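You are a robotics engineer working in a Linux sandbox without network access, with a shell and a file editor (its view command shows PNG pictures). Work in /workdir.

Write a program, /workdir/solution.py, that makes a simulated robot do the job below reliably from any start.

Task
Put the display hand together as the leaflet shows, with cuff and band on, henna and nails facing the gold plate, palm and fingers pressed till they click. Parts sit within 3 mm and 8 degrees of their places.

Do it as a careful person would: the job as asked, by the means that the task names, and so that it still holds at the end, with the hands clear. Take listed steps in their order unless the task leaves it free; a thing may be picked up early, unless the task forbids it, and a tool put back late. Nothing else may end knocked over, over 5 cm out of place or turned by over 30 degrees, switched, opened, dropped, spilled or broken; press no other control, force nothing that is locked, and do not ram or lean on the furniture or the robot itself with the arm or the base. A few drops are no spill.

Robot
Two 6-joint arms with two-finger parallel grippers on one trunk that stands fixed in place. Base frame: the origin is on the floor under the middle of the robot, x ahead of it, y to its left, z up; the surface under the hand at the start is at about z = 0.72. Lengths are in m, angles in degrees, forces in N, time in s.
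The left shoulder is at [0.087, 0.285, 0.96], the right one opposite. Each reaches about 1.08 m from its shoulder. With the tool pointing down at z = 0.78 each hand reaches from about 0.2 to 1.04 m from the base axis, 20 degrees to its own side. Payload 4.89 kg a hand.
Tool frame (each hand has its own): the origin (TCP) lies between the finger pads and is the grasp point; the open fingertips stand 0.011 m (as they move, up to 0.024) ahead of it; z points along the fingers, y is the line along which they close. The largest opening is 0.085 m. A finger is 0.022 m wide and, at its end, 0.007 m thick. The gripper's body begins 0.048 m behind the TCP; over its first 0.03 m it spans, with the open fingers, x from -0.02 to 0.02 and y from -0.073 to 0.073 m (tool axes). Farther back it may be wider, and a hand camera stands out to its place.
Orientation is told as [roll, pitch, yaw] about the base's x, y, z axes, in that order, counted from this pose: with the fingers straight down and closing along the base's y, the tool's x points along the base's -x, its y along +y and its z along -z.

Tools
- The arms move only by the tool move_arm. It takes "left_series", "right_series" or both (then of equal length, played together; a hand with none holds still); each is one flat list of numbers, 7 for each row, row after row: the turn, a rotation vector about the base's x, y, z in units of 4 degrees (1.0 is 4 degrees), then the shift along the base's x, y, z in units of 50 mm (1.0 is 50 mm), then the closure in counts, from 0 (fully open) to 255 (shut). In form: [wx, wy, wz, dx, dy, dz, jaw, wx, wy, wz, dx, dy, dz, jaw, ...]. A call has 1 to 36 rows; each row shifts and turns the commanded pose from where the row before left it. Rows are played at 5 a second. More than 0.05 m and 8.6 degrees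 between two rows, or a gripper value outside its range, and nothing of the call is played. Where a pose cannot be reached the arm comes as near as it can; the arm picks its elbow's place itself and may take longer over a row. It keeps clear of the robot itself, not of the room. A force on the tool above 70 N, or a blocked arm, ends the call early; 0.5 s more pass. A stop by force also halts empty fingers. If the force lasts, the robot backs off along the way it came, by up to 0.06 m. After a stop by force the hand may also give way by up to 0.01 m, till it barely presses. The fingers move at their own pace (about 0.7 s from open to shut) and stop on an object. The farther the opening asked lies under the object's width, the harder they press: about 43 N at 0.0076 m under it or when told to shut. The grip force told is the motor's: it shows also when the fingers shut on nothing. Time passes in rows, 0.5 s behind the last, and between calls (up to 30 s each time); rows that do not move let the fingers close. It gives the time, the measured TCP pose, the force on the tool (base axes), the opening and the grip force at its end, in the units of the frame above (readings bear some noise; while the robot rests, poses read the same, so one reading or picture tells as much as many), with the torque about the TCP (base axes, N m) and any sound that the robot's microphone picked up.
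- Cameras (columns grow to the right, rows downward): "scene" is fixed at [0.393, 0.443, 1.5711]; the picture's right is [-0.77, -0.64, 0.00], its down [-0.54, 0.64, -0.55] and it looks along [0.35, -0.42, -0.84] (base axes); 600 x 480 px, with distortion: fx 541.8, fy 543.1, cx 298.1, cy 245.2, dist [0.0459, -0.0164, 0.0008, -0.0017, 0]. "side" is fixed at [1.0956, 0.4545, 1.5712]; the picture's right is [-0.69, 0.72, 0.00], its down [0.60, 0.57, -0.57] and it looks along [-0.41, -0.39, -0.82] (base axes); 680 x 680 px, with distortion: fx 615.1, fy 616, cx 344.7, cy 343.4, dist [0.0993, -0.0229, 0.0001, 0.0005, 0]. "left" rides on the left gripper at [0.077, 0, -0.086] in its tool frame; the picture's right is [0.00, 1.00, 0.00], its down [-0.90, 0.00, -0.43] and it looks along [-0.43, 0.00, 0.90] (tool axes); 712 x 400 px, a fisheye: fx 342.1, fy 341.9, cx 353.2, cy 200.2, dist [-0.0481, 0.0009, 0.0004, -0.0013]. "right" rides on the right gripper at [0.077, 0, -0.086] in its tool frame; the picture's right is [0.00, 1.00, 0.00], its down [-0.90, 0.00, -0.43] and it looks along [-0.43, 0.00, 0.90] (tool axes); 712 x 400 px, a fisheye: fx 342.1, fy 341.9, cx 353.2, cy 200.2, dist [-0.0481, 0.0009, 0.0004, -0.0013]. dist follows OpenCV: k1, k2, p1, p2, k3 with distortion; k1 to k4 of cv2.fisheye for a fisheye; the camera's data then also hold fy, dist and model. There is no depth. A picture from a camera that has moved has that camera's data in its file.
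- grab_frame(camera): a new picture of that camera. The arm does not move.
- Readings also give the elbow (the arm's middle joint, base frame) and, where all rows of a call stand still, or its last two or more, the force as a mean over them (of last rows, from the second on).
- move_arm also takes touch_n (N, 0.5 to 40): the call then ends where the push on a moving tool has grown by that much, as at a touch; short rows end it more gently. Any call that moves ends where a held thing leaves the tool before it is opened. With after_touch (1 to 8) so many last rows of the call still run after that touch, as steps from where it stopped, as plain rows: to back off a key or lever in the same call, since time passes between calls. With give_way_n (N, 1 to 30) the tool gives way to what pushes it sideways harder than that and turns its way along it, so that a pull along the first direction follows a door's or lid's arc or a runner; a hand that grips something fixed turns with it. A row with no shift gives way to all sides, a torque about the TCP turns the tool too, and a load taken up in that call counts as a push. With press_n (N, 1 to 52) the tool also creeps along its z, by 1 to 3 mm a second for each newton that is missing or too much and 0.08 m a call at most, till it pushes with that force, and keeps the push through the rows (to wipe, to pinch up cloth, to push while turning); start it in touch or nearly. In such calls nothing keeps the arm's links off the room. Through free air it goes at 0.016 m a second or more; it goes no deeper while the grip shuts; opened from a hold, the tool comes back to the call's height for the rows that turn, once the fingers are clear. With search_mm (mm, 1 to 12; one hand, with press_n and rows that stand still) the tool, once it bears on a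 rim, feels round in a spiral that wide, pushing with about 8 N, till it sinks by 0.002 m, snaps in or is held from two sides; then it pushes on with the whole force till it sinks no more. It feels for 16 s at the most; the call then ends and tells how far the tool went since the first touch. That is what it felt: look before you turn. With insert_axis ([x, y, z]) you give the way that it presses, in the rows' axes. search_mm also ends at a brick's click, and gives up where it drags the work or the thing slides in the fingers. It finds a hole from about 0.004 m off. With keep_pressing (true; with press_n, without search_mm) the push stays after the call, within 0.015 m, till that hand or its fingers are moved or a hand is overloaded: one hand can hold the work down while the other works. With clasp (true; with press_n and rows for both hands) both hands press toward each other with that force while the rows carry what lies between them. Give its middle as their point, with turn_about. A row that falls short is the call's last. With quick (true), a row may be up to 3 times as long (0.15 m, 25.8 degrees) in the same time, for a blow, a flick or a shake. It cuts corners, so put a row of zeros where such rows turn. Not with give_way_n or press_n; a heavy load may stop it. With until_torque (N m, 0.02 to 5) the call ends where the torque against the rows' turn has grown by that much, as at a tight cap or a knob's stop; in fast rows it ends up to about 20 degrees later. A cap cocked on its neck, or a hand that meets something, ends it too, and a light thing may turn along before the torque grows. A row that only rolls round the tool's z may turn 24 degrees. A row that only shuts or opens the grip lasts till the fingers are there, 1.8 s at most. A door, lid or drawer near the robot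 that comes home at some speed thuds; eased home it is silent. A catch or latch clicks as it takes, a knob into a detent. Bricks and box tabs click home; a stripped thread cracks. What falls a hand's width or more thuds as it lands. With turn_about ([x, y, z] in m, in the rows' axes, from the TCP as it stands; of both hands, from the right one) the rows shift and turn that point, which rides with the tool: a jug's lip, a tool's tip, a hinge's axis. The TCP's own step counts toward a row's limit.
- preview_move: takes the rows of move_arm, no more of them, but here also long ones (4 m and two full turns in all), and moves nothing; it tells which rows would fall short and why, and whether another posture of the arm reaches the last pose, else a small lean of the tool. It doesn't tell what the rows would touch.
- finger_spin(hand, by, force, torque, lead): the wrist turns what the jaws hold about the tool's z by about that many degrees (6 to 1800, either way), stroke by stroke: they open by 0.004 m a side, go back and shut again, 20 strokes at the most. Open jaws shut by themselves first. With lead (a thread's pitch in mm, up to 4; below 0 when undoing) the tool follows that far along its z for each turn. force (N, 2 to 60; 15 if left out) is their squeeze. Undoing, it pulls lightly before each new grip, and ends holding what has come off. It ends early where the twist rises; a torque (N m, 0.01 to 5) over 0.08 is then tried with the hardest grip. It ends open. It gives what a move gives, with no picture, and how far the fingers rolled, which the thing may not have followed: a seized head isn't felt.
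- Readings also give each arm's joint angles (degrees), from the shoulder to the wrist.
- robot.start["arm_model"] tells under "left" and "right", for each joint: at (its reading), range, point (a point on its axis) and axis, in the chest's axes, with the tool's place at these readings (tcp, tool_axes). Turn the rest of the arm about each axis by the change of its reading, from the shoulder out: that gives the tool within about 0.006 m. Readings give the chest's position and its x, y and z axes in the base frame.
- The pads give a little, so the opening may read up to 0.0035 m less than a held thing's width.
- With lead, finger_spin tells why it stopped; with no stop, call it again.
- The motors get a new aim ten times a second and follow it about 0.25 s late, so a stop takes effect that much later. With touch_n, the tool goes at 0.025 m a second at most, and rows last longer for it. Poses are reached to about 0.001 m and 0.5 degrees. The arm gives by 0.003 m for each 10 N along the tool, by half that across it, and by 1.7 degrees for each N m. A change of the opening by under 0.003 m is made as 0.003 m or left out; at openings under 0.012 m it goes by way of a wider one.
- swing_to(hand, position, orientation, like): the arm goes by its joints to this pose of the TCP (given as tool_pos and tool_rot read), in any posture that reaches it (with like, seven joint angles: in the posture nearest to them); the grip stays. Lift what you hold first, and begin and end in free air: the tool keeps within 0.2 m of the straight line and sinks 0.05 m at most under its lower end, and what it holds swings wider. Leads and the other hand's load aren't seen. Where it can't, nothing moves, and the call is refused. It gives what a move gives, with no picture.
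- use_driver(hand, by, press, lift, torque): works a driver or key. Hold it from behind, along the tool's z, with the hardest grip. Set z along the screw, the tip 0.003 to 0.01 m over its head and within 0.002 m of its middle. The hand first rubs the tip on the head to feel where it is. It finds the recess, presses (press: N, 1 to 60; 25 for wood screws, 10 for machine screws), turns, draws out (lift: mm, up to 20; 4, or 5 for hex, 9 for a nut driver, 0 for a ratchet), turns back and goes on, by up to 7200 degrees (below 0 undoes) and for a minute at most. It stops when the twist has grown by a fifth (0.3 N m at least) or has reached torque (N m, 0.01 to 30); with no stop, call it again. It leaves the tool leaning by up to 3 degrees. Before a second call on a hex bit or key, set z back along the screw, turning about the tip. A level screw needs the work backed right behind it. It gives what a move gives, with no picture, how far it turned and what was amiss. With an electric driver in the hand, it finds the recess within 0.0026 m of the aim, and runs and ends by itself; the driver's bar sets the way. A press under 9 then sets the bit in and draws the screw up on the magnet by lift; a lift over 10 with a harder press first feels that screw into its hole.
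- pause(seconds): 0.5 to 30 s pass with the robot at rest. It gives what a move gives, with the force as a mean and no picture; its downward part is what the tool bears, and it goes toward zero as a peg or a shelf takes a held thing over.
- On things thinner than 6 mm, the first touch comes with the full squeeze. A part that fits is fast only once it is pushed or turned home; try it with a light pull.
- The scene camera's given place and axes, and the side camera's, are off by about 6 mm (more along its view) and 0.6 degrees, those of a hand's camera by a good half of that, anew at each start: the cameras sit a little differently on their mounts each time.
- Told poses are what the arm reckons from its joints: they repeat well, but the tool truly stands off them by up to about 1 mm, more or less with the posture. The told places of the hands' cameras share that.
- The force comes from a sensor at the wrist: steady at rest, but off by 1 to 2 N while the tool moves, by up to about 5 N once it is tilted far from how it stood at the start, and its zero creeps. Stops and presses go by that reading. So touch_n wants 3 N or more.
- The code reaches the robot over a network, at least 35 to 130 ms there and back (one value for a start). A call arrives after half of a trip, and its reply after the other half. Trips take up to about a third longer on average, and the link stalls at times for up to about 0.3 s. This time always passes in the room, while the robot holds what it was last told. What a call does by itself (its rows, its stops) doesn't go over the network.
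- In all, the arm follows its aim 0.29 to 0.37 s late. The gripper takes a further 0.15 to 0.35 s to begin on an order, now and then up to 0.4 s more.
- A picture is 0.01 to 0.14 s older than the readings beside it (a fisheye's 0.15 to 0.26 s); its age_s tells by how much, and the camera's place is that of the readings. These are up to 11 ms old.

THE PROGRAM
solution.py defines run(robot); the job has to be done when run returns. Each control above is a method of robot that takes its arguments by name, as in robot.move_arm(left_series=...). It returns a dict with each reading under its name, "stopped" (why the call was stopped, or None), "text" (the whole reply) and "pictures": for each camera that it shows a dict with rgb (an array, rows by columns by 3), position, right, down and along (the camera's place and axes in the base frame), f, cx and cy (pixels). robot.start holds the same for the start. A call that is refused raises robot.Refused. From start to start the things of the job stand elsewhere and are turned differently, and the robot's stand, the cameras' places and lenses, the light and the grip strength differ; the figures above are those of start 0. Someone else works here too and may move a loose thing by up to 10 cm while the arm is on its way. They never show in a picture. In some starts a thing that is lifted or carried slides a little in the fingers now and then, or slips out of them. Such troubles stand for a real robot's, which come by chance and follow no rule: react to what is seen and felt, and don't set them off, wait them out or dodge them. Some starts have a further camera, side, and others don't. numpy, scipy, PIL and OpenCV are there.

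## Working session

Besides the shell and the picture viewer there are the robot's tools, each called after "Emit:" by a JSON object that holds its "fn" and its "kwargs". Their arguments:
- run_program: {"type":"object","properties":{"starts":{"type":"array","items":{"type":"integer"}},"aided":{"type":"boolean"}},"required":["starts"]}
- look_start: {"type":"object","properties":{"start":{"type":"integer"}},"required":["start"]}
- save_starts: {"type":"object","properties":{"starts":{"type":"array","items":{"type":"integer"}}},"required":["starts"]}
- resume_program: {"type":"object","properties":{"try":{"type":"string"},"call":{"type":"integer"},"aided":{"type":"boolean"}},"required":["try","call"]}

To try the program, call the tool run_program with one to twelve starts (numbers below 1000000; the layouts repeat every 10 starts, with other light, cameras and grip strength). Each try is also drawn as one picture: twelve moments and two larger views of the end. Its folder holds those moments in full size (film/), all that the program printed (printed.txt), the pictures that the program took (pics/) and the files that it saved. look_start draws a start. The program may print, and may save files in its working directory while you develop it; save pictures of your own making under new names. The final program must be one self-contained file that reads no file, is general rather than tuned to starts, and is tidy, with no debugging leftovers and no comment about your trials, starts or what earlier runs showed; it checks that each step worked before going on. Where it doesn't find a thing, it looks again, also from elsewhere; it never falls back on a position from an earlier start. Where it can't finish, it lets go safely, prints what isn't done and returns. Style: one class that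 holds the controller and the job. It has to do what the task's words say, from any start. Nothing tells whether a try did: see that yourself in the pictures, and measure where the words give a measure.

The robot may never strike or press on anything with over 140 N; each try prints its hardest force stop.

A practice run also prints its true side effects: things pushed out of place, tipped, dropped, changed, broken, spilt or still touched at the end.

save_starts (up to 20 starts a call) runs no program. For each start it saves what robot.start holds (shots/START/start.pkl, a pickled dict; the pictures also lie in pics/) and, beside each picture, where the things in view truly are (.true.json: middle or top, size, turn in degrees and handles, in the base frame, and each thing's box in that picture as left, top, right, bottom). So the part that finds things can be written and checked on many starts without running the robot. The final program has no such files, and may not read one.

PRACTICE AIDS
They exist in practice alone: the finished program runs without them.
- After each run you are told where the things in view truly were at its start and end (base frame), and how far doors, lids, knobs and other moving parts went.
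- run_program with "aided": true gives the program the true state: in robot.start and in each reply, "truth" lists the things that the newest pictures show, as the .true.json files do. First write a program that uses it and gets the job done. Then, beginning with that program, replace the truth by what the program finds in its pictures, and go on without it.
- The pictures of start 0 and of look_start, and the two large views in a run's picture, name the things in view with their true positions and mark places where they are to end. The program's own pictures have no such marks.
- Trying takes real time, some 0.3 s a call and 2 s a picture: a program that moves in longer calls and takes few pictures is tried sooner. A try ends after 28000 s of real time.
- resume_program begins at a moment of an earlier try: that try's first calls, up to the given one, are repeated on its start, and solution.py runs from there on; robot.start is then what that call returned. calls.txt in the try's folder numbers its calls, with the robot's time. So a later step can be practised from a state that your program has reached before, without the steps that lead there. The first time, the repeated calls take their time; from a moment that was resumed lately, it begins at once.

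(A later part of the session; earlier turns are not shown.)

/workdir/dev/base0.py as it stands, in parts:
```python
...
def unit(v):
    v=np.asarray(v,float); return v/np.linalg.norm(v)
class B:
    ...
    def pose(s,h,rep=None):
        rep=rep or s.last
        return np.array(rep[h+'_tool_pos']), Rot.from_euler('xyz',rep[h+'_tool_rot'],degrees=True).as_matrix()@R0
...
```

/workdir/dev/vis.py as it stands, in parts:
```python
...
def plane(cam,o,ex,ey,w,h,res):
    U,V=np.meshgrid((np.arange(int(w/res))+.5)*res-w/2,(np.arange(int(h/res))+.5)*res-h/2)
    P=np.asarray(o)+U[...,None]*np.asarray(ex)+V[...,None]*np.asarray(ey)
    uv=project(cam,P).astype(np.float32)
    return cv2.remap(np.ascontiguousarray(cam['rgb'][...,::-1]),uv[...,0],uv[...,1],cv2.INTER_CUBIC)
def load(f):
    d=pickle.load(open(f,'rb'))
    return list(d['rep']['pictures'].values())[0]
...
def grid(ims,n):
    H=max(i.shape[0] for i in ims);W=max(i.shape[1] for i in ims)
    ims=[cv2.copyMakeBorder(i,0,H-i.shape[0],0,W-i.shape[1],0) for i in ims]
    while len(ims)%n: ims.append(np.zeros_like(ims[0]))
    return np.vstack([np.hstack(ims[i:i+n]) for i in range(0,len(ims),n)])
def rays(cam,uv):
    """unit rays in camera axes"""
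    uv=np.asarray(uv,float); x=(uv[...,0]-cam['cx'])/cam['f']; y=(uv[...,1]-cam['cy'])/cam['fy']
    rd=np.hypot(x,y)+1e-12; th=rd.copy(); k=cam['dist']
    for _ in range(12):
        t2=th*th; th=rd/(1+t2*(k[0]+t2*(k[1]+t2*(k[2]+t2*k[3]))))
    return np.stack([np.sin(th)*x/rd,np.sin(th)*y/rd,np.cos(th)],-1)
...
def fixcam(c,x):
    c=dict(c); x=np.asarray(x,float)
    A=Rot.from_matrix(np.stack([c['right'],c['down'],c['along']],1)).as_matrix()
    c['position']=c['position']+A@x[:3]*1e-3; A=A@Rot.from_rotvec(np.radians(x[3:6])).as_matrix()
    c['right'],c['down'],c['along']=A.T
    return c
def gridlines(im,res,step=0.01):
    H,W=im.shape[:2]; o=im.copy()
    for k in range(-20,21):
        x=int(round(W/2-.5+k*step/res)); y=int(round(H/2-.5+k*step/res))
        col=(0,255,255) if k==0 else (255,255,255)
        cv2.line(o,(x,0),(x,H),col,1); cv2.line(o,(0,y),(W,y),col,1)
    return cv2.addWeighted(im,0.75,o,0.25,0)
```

View /workdir/w/a.png

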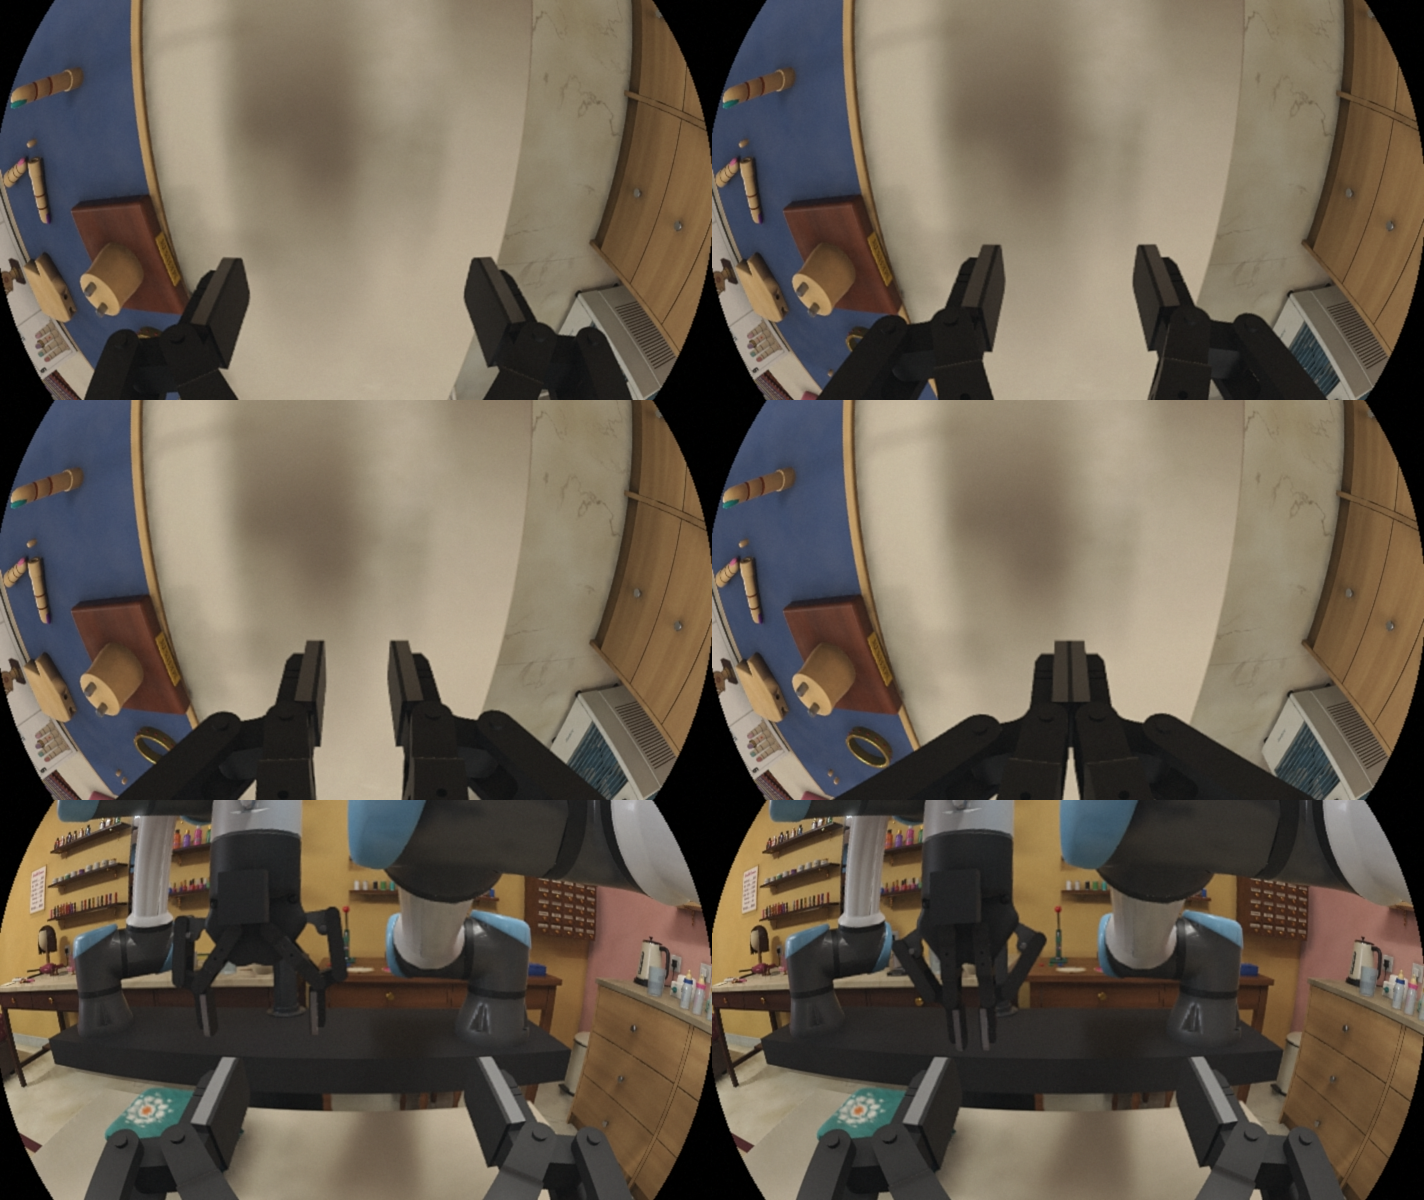

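```bash
cd /workdir; ls runs/008_start0/*.pkl runs/009_start0/*.pkl runs/010_start0/*.pkl runs/011_start0/*.pkl; cat > /tmp/v.py <<'E'
import sys,glob; sys.path.insert(0,'dev')
from vis import *
fs=['runs/009_start0/palm_on.pkl','runs/009_start0/mid_above.pkl','runs/008_start0/palm_inR.pkl','runs/008_start0/palm_inR_L.pkl','runs/008_start0/palm_ho.pkl','runs/008_start0/palm_inL.pkl']
cv2.imwrite('w/a.png',grid([load(f)['rgb'][...,::-1] for f in fs],2))
E
python /tmp/v.py
```

```text
runs/008_start0/palm_above.pkl
runs/008_start0/palm_ho.pkl
runs/008_start0/palm_hoL.pkl
runs/008_start0/palm_inL.pkl
runs/008_start0/palm_inR.pkl
runs/008_start0/palm_inR_L.pkl
runs/009_start0/mid_above.pkl
runs/009_start0/mid_in.pkl
runs/009_start0/mid_on.pkl
runs/009_start0/palm_on.pklls: cannot access 'runs/010_start0/*.pkl': No such file or directory
ls: cannot access 'runs/011_start0/*.pkl': No such file or directory
```

View /workdir/w/a.png

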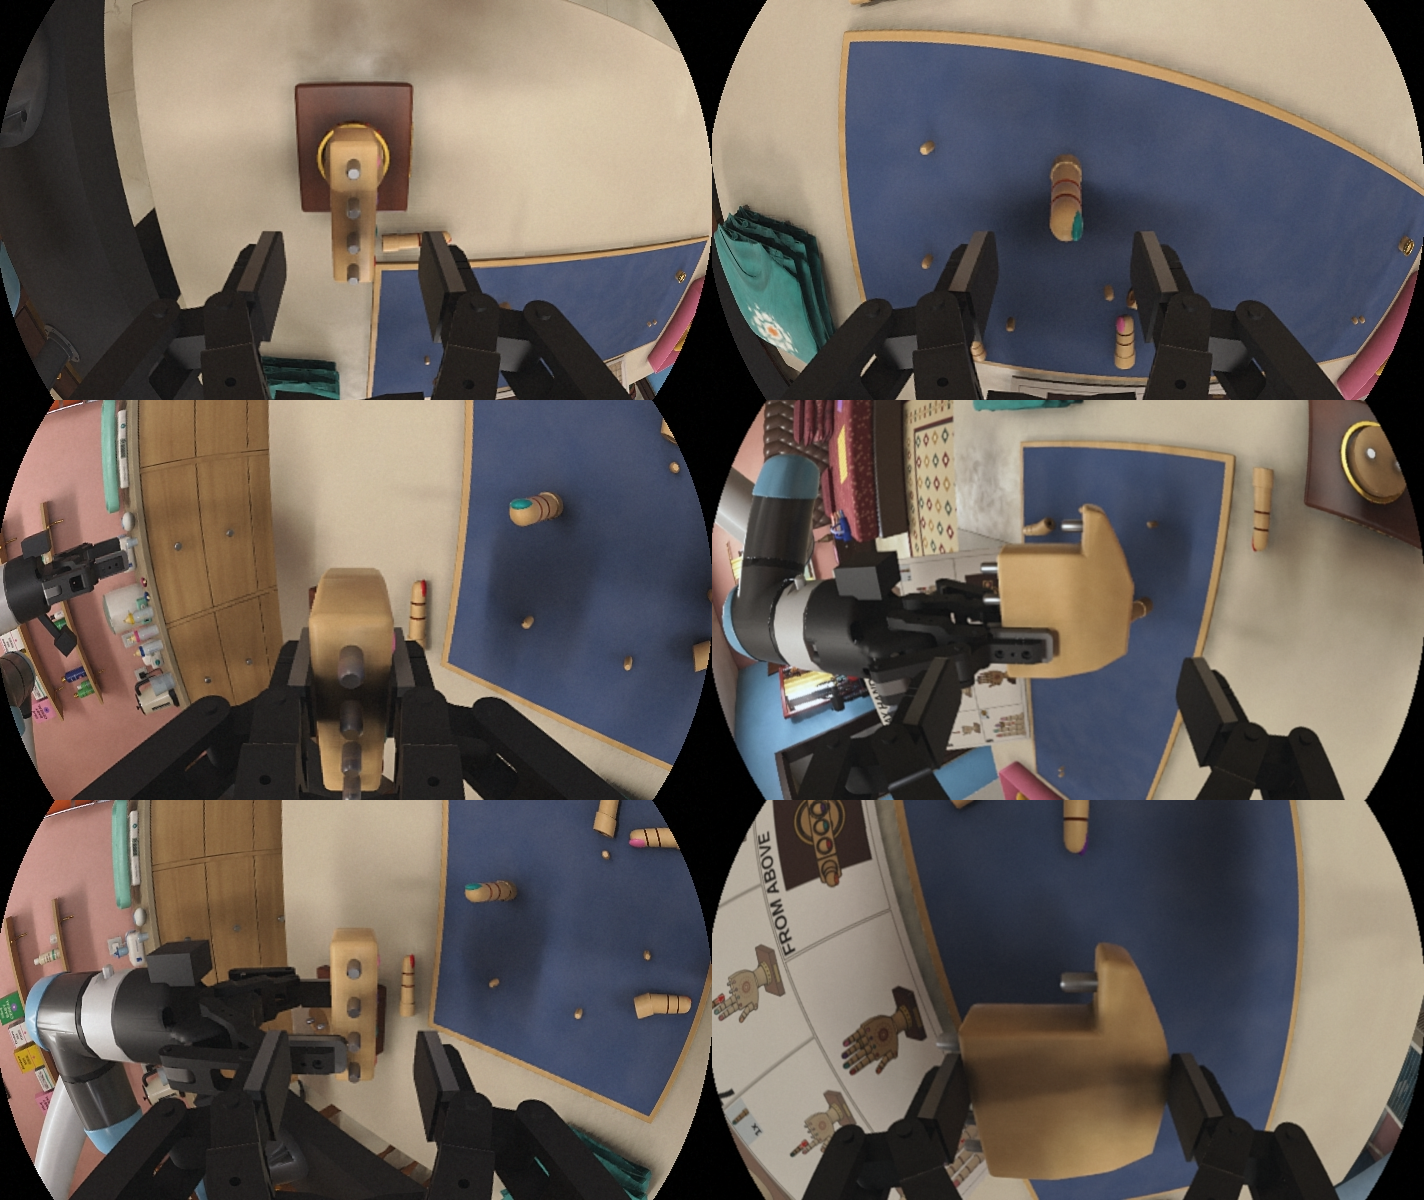

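```bash
cd /workdir
cat > dev/ba.py <<'E'
import sys; sys.path.insert(0,'/workdir/dev')
from vis import *
exec(open('/workdir/dev/base0.py').read())
import glob
from scipy.optimize import least_squares
np.set_printoptions(precision=2,suppress=True,linewidth=200)
sift=cv2.SIFT_create(contrastThreshold=0.015)
def campose(c,x):
    A=Rot.from_matrix(np.stack([c['right'],c['down'],c['along']],1)).as_matrix()
    return c['position']+A@x[:3]*1e-3,A@Rot.from_rotvec(np.radians(x[3:6])).as_matrix()
def calib(fs):
    W=[load(f) for f in fs]; F=[]
    for c in W:
        g=cv2.cvtColor(c['rgb'],cv2.COLOR_RGB2GRAY); m=np.zeros(g.shape,np.uint8); cv2.circle(m,(353,200),345,255,-1); m[245:,40:260]=0; m[245:,455:680]=0
        k,d=sift.detectAndCompute(g,m); F.append((rays(c,np.array([x.pt for x in k])-0.25),d))
    def epi(P,i,j,a,b):
        (pi,Ri),(pj,Rj)=P[i],P[j]
        u=a@Ri.T; v=b@Rj.T; t=unit(pj-pi)
        n1=np.cross(t,u); n2=np.cross(t,v)
        return 342*(n1*v).sum(1)/np.sqrt((n1**2).sum(1)+(n2**2).sum(1))
    M=[]; bf=cv2.BFMatcher(); P0=[campose(c,np.zeros(6)) for c in W]
    for i in range(len(W)):
        for j in range(i):
            m=[a for a,b in bf.knnMatch(F[i][1],F[j][1],k=2) if a.distance<0.7*b.distance]
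            if len(m)<8: continue
            m.sort(key=lambda a:a.distance)
            a=F[i][0][[x.queryIdx for x in m]]; b=F[j][0][[x.trainIdx for x in m]]
            ok=np.abs(epi(P0,i,j,a,b))<10
            if ok.sum()>=8: M.append((i,j,a[ok][:60],b[ok][:60]))
    def fun(x):
        P=[campose(c,x) for c in W]; return np.concatenate([epi(P,*m) for m in M])
    r=least_squares(fun,np.zeros(6),loss='soft_l1',f_scale=0.5)
    r=least_squares(fun,r.x,loss='cauchy',f_scale=0.4)
    print(len(W),len(M),len(r.fun),r.x,np.median(np.abs(fun(np.zeros(6)))).round(2),np.median(np.abs(r.fun)).round(2),np.sqrt(np.diag(np.linalg.inv(r.jac.T@r.jac)))*0.3)
    return r.x
if __name__=='__main__':
    out={}
    for s in (0,1,3):
        for h in ('left','right'):
            print(s,h,end=' '); out[s,h]=calib(sorted(glob.glob(f'/workdir/runs/012_start{s}/{h}_cal*.pkl')))
        print(s,'left all',end=' '); out[s,'left']=calib(sorted(glob.glob(f'/workdir/runs/012_start{s}/left_*.pkl')))
    pickle.dump(out,open('/workdir/dev/cal.pkl','wb'))
E
time python dev/ba.py; python - <<'E'
import json,glob
import collections
S=collections.defaultdict(set)
for f in glob.glob('/workdir/shots/*/pics/*.true.json'):
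    for t in json.load(open(f))['things']:
        S[t['name']].add(tuple(t['size'])+((tuple(t['centre']),t['yaw']) if t['name'].split()[-1] in('leaflet','pile','board','basket') else ()))
for k,v in S.items(): print(k,sorted(v))
E
```

```text
0 left 6 15 602 [-3.06 -3.18 -5.36 -0.39  0.35  0.07] 0.93 0.3 [0.11 0.15 0.59 0.03 0.02 0.06]
0 right 6 13 315 [ 0.29  4.44  1.65  0.25 -0.31  0.17] 1.98 0.22 [0.27 0.28 1.17 0.05 0.04 0.19]
0 left all 49 475 14001 [-3.08 -3.   -4.08 -0.43  0.35  0.05] 0.88 0.28 [0.02 0.02 0.03 0.   0.   0.  ]
1 left 6 14 596 [ 0.61  2.71  2.68 -0.19  0.13 -0.08] 1.33 0.29 [0.09 0.16 0.65 0.04 0.02 0.07]
1 right 6 12 375 [-1.03  0.19  3.69 -0.03  0.09 -0.23] 0.47 0.28 [0.2  0.26 1.16 0.05 0.03 0.13]
1 left all 50 486 13286 [ 1.01  2.28  3.94 -0.23  0.04 -0.32] 1.05 0.27 [0.01 0.02 0.03 0.   0.   0.  ]
3 left 6 15 597 [-3.54 -1.44 -2.24 -0.    0.37 -0.07] 0.96 0.29 [0.1  0.15 0.61 0.04 0.02 0.06]
3 right 6 12 387 [-1.23  0.64 -6.2  -0.34 -0.04  0.17] 1.34 0.26 [0.14 0.24 1.08 0.04 0.02 0.04]
3 left all 46 401 10879 [-2.96 -1.74 -0.47 -0.07  0.25 -0.39] 1.21 0.62 [0.02 0.02 0.04 0.01 0.   0.  ]
wrist stand [(0.12, 0.1, 0.078)]
jewelled cuff [(0.061, 0.061, 0.016)]
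wedding band [(0.022, 0.022, 0.008)]
wooden palm [(0.111, 0.024, 0.09)]
wooden thumb [(0.029, 0.019, 0.058)]
wooden index finger [(0.019, 0.019, 0.073)]
wooden middle finger [(0.019, 0.019, 0.082)]
wooden ring finger [(0.019, 0.019, 0.076)]
wooden little finger [(0.019, 0.019, 0.061)]
display hand leaflet [(0.42, 0.193, 0.265, (0.755, -0.242, 0.853), 180.0), (0.42, 0.193, 0.265, (0.78, -0.234, 0.853), 179.0), (0.42, 0.193, 0.265, (0.781, -0.242, 0.853), 180.0), (0.42, 0.193, 0.265, (0.789, -0.239, 0.853), -180.0), (0.42, 0.193, 0.265, (0.789, -0.222, 0.853), 180.0), (0.42, 0.193, 0.265, (0.79, -0.24, 0.853), -180.0), (0.42, 0.193, 0.265, (0.79, -0.232, 0.853), 180.0), (0.42, 0.193, 0.265, (0.799, -0.243, 0.853), -180.0), (0.42, 0.193, 0.265, (0.808, -0.237, 0.853), -179.0)]
teal pile [(0.163, 0.178, 0.02, (0.321, -0.088, 0.77), 0.0)]
folded baby t-shirt [(0.163, 0.178, 0.02)]
blue felt board [(0.7, 0.29, 0.022, (0.789, 0.022, 0.731), 180.0), (0.7, 0.29, 0.022, (0.79, 0.02, 0.731), 180.0), (0.7, 0.29, 0.022, (0.79, 0.024, 0.731), 179.0)]
real	0m25.509s
user	0m41.101s
sys	0m1.236s
```

```bash
cd /workdir; cat > /tmp/v.py <<'E'
import sys,glob; sys.path.insert(0,'dev')
from vis import *
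cal=pickle.load(open('dev/cal.pkl','rb'))
def crop(s,name,k,w,h,res):
    f=f'runs/012_start{s}/left_{name}_{k}.pkl'; d=pickle.load(open(f,'rb')); c=fixcam(load(f),cal[s,'left'])
    t=[t for t in d['rep']['truth'] if name in t['name'].split()][0]; o=np.array(t['centre'])
    a=o-c['position']; a/=np.linalg.norm(a)
    if name in('index','ring','little','thumb'):
        y=np.radians(t['yaw']); ex=c['right']-a*(c['right']@a)
    ex=c['right']-a*(c['right']@a); ex/=np.linalg.norm(ex)
    return plane(c,o,ex,np.cross(a,ex),w,h,res)
ims=[crop(s,n,k,.1,.1,.00028) for s,n,k in [(0,'thumb',4),(1,'thumb',4),(3,'thumb',4),(0,'thumb',1),(0,'middle',2),(0,'middle',3),(1,'middle',3),(0,'index',4),(1,'index',4),(1,'little',4),(1,'ring',4),(0,'little',4)]]
cv2.imwrite('w/a.png',grid(ims,4))
ims=[crop(0,'stand',2,.16,.16,.00045),crop(1,'stand',0,.16,.16,.00045),crop(0,'cuff',2,.1,.1,.00028),crop(1,'cuff',0,.1,.1,.00028),crop(0,'band',0,.05,.05,.00014),crop(1,'band',0,.05,.05,.00014),crop(0,'palm',2,.14,.14,.00039),crop(1,'palm',0,.14,.14,.00039)]
cv2.imwrite('w/b.png',grid(ims,4))
E
python /tmp/v.py
```

```text
(no output)
```

View /workdir/w/a.png

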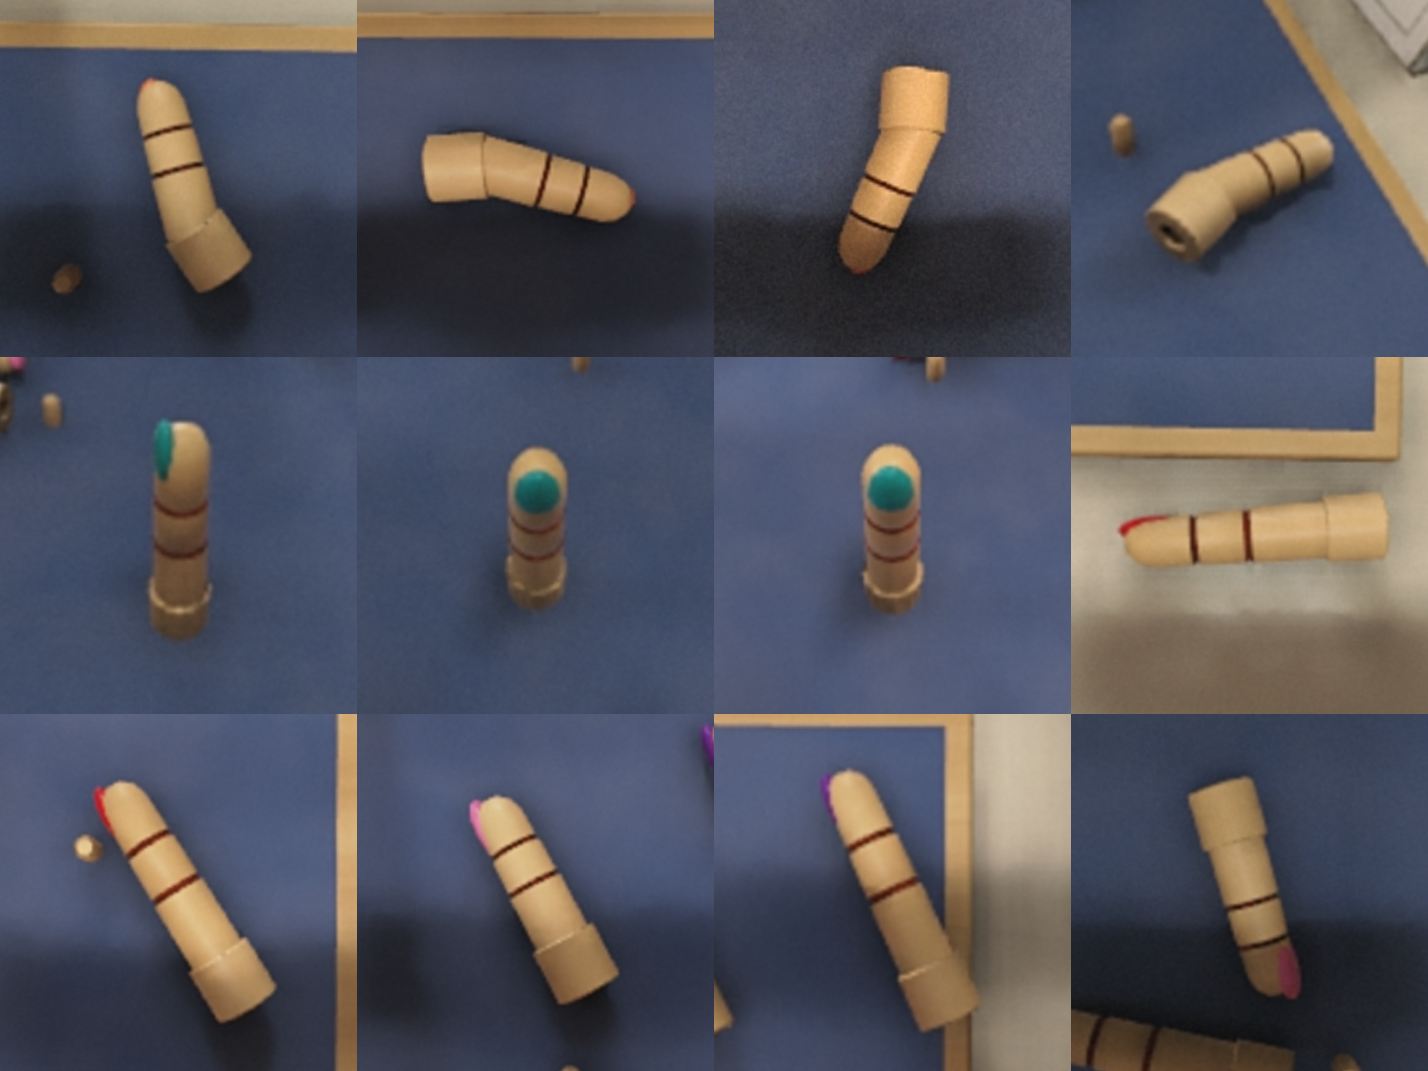

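View /workdir/w/b.png

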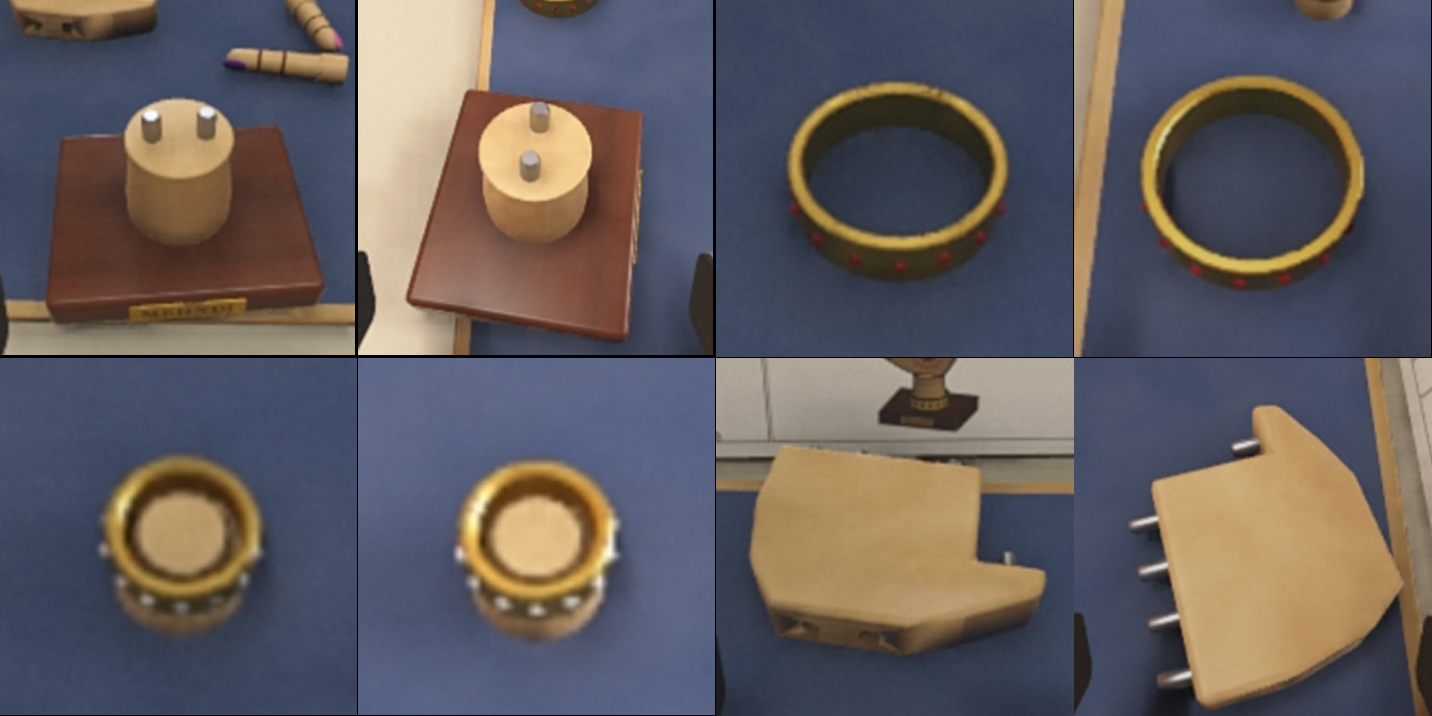

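```bash
cd /workdir; cat > /tmp/v.py <<'E'
import sys,glob; sys.path.insert(0,'dev')
from vis import *
exec(open('/workdir/dev/base0.py').read())
cal=pickle.load(open('dev/cal.pkl','rb'))
f='runs/012_start0/left_palm_4.pkl'; d=pickle.load(open(f,'rb')); c=fixcam(load(f),cal[0,'left'])
t=[t for t in d['rep']['truth'] if 'palm' in t['name']][0]; y=np.radians(t['yaw']); ex=np.array([np.cos(y),np.sin(y),0]); ez=np.array([np.sin(y),-np.cos(y),0])
o=np.array(t['centre'])+ex*.0123-ez*.045; o[2]=.749
a=gridlines(plane(c,o-ex*.01+ez*.04,ex,-ez,.14,.11,.0002),.0002)
def tv(f,cam,h,o,ex,ey,w,hh,res):
    d=pickle.load(open(f,'rb')); c=fixcam(load(f),cal[0,cam]); p,R=B.pose(None,h,d['last'])
    print(R.T@(c['position']-p),d['last'][h+'_gripper_width'])
    im=plane(c,p+R@o,R@ex,R@ey,w,hh,res); im=(255*(im/255)**.55).astype(np.uint8)
    return gridlines(im,res,.02)
b=tv('runs/008_start0/palm_inR.pkl','right','left',[0,0,-.1],[0,0,1],[1,0,0],.3,.22,.00043)
e=tv('runs/012_start0/g0.pkl','left','right',[-.015,0,-.06],[0,1,0],[0,0,1],.2,.2,.00043)
g=tv('runs/012_start0/g1.pkl','left','right',[-.015,0,-.06],[0,1,0],[0,0,1],.2,.2,.00043)
k=tv('runs/008_start0/palm_ho.pkl','right','left',[0,0,-.06],[1,0,0],[0,0,1],.2,.2,.00043)
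cv2.imwrite('w/a.png',grid([grid([a,b],2),grid([e,g,k],3)],1))
E
python /tmp/v.py
```

```text
[-0.08853116 -0.41224996 -0.01817568] 0.0851
[-0.27535759  0.05074318 -0.08773923] 0.0847
[-0.27535732  0.05074284 -0.08763931] 0.0148
[-0.10677896 -0.1995943   0.01918632] 0.0781
```

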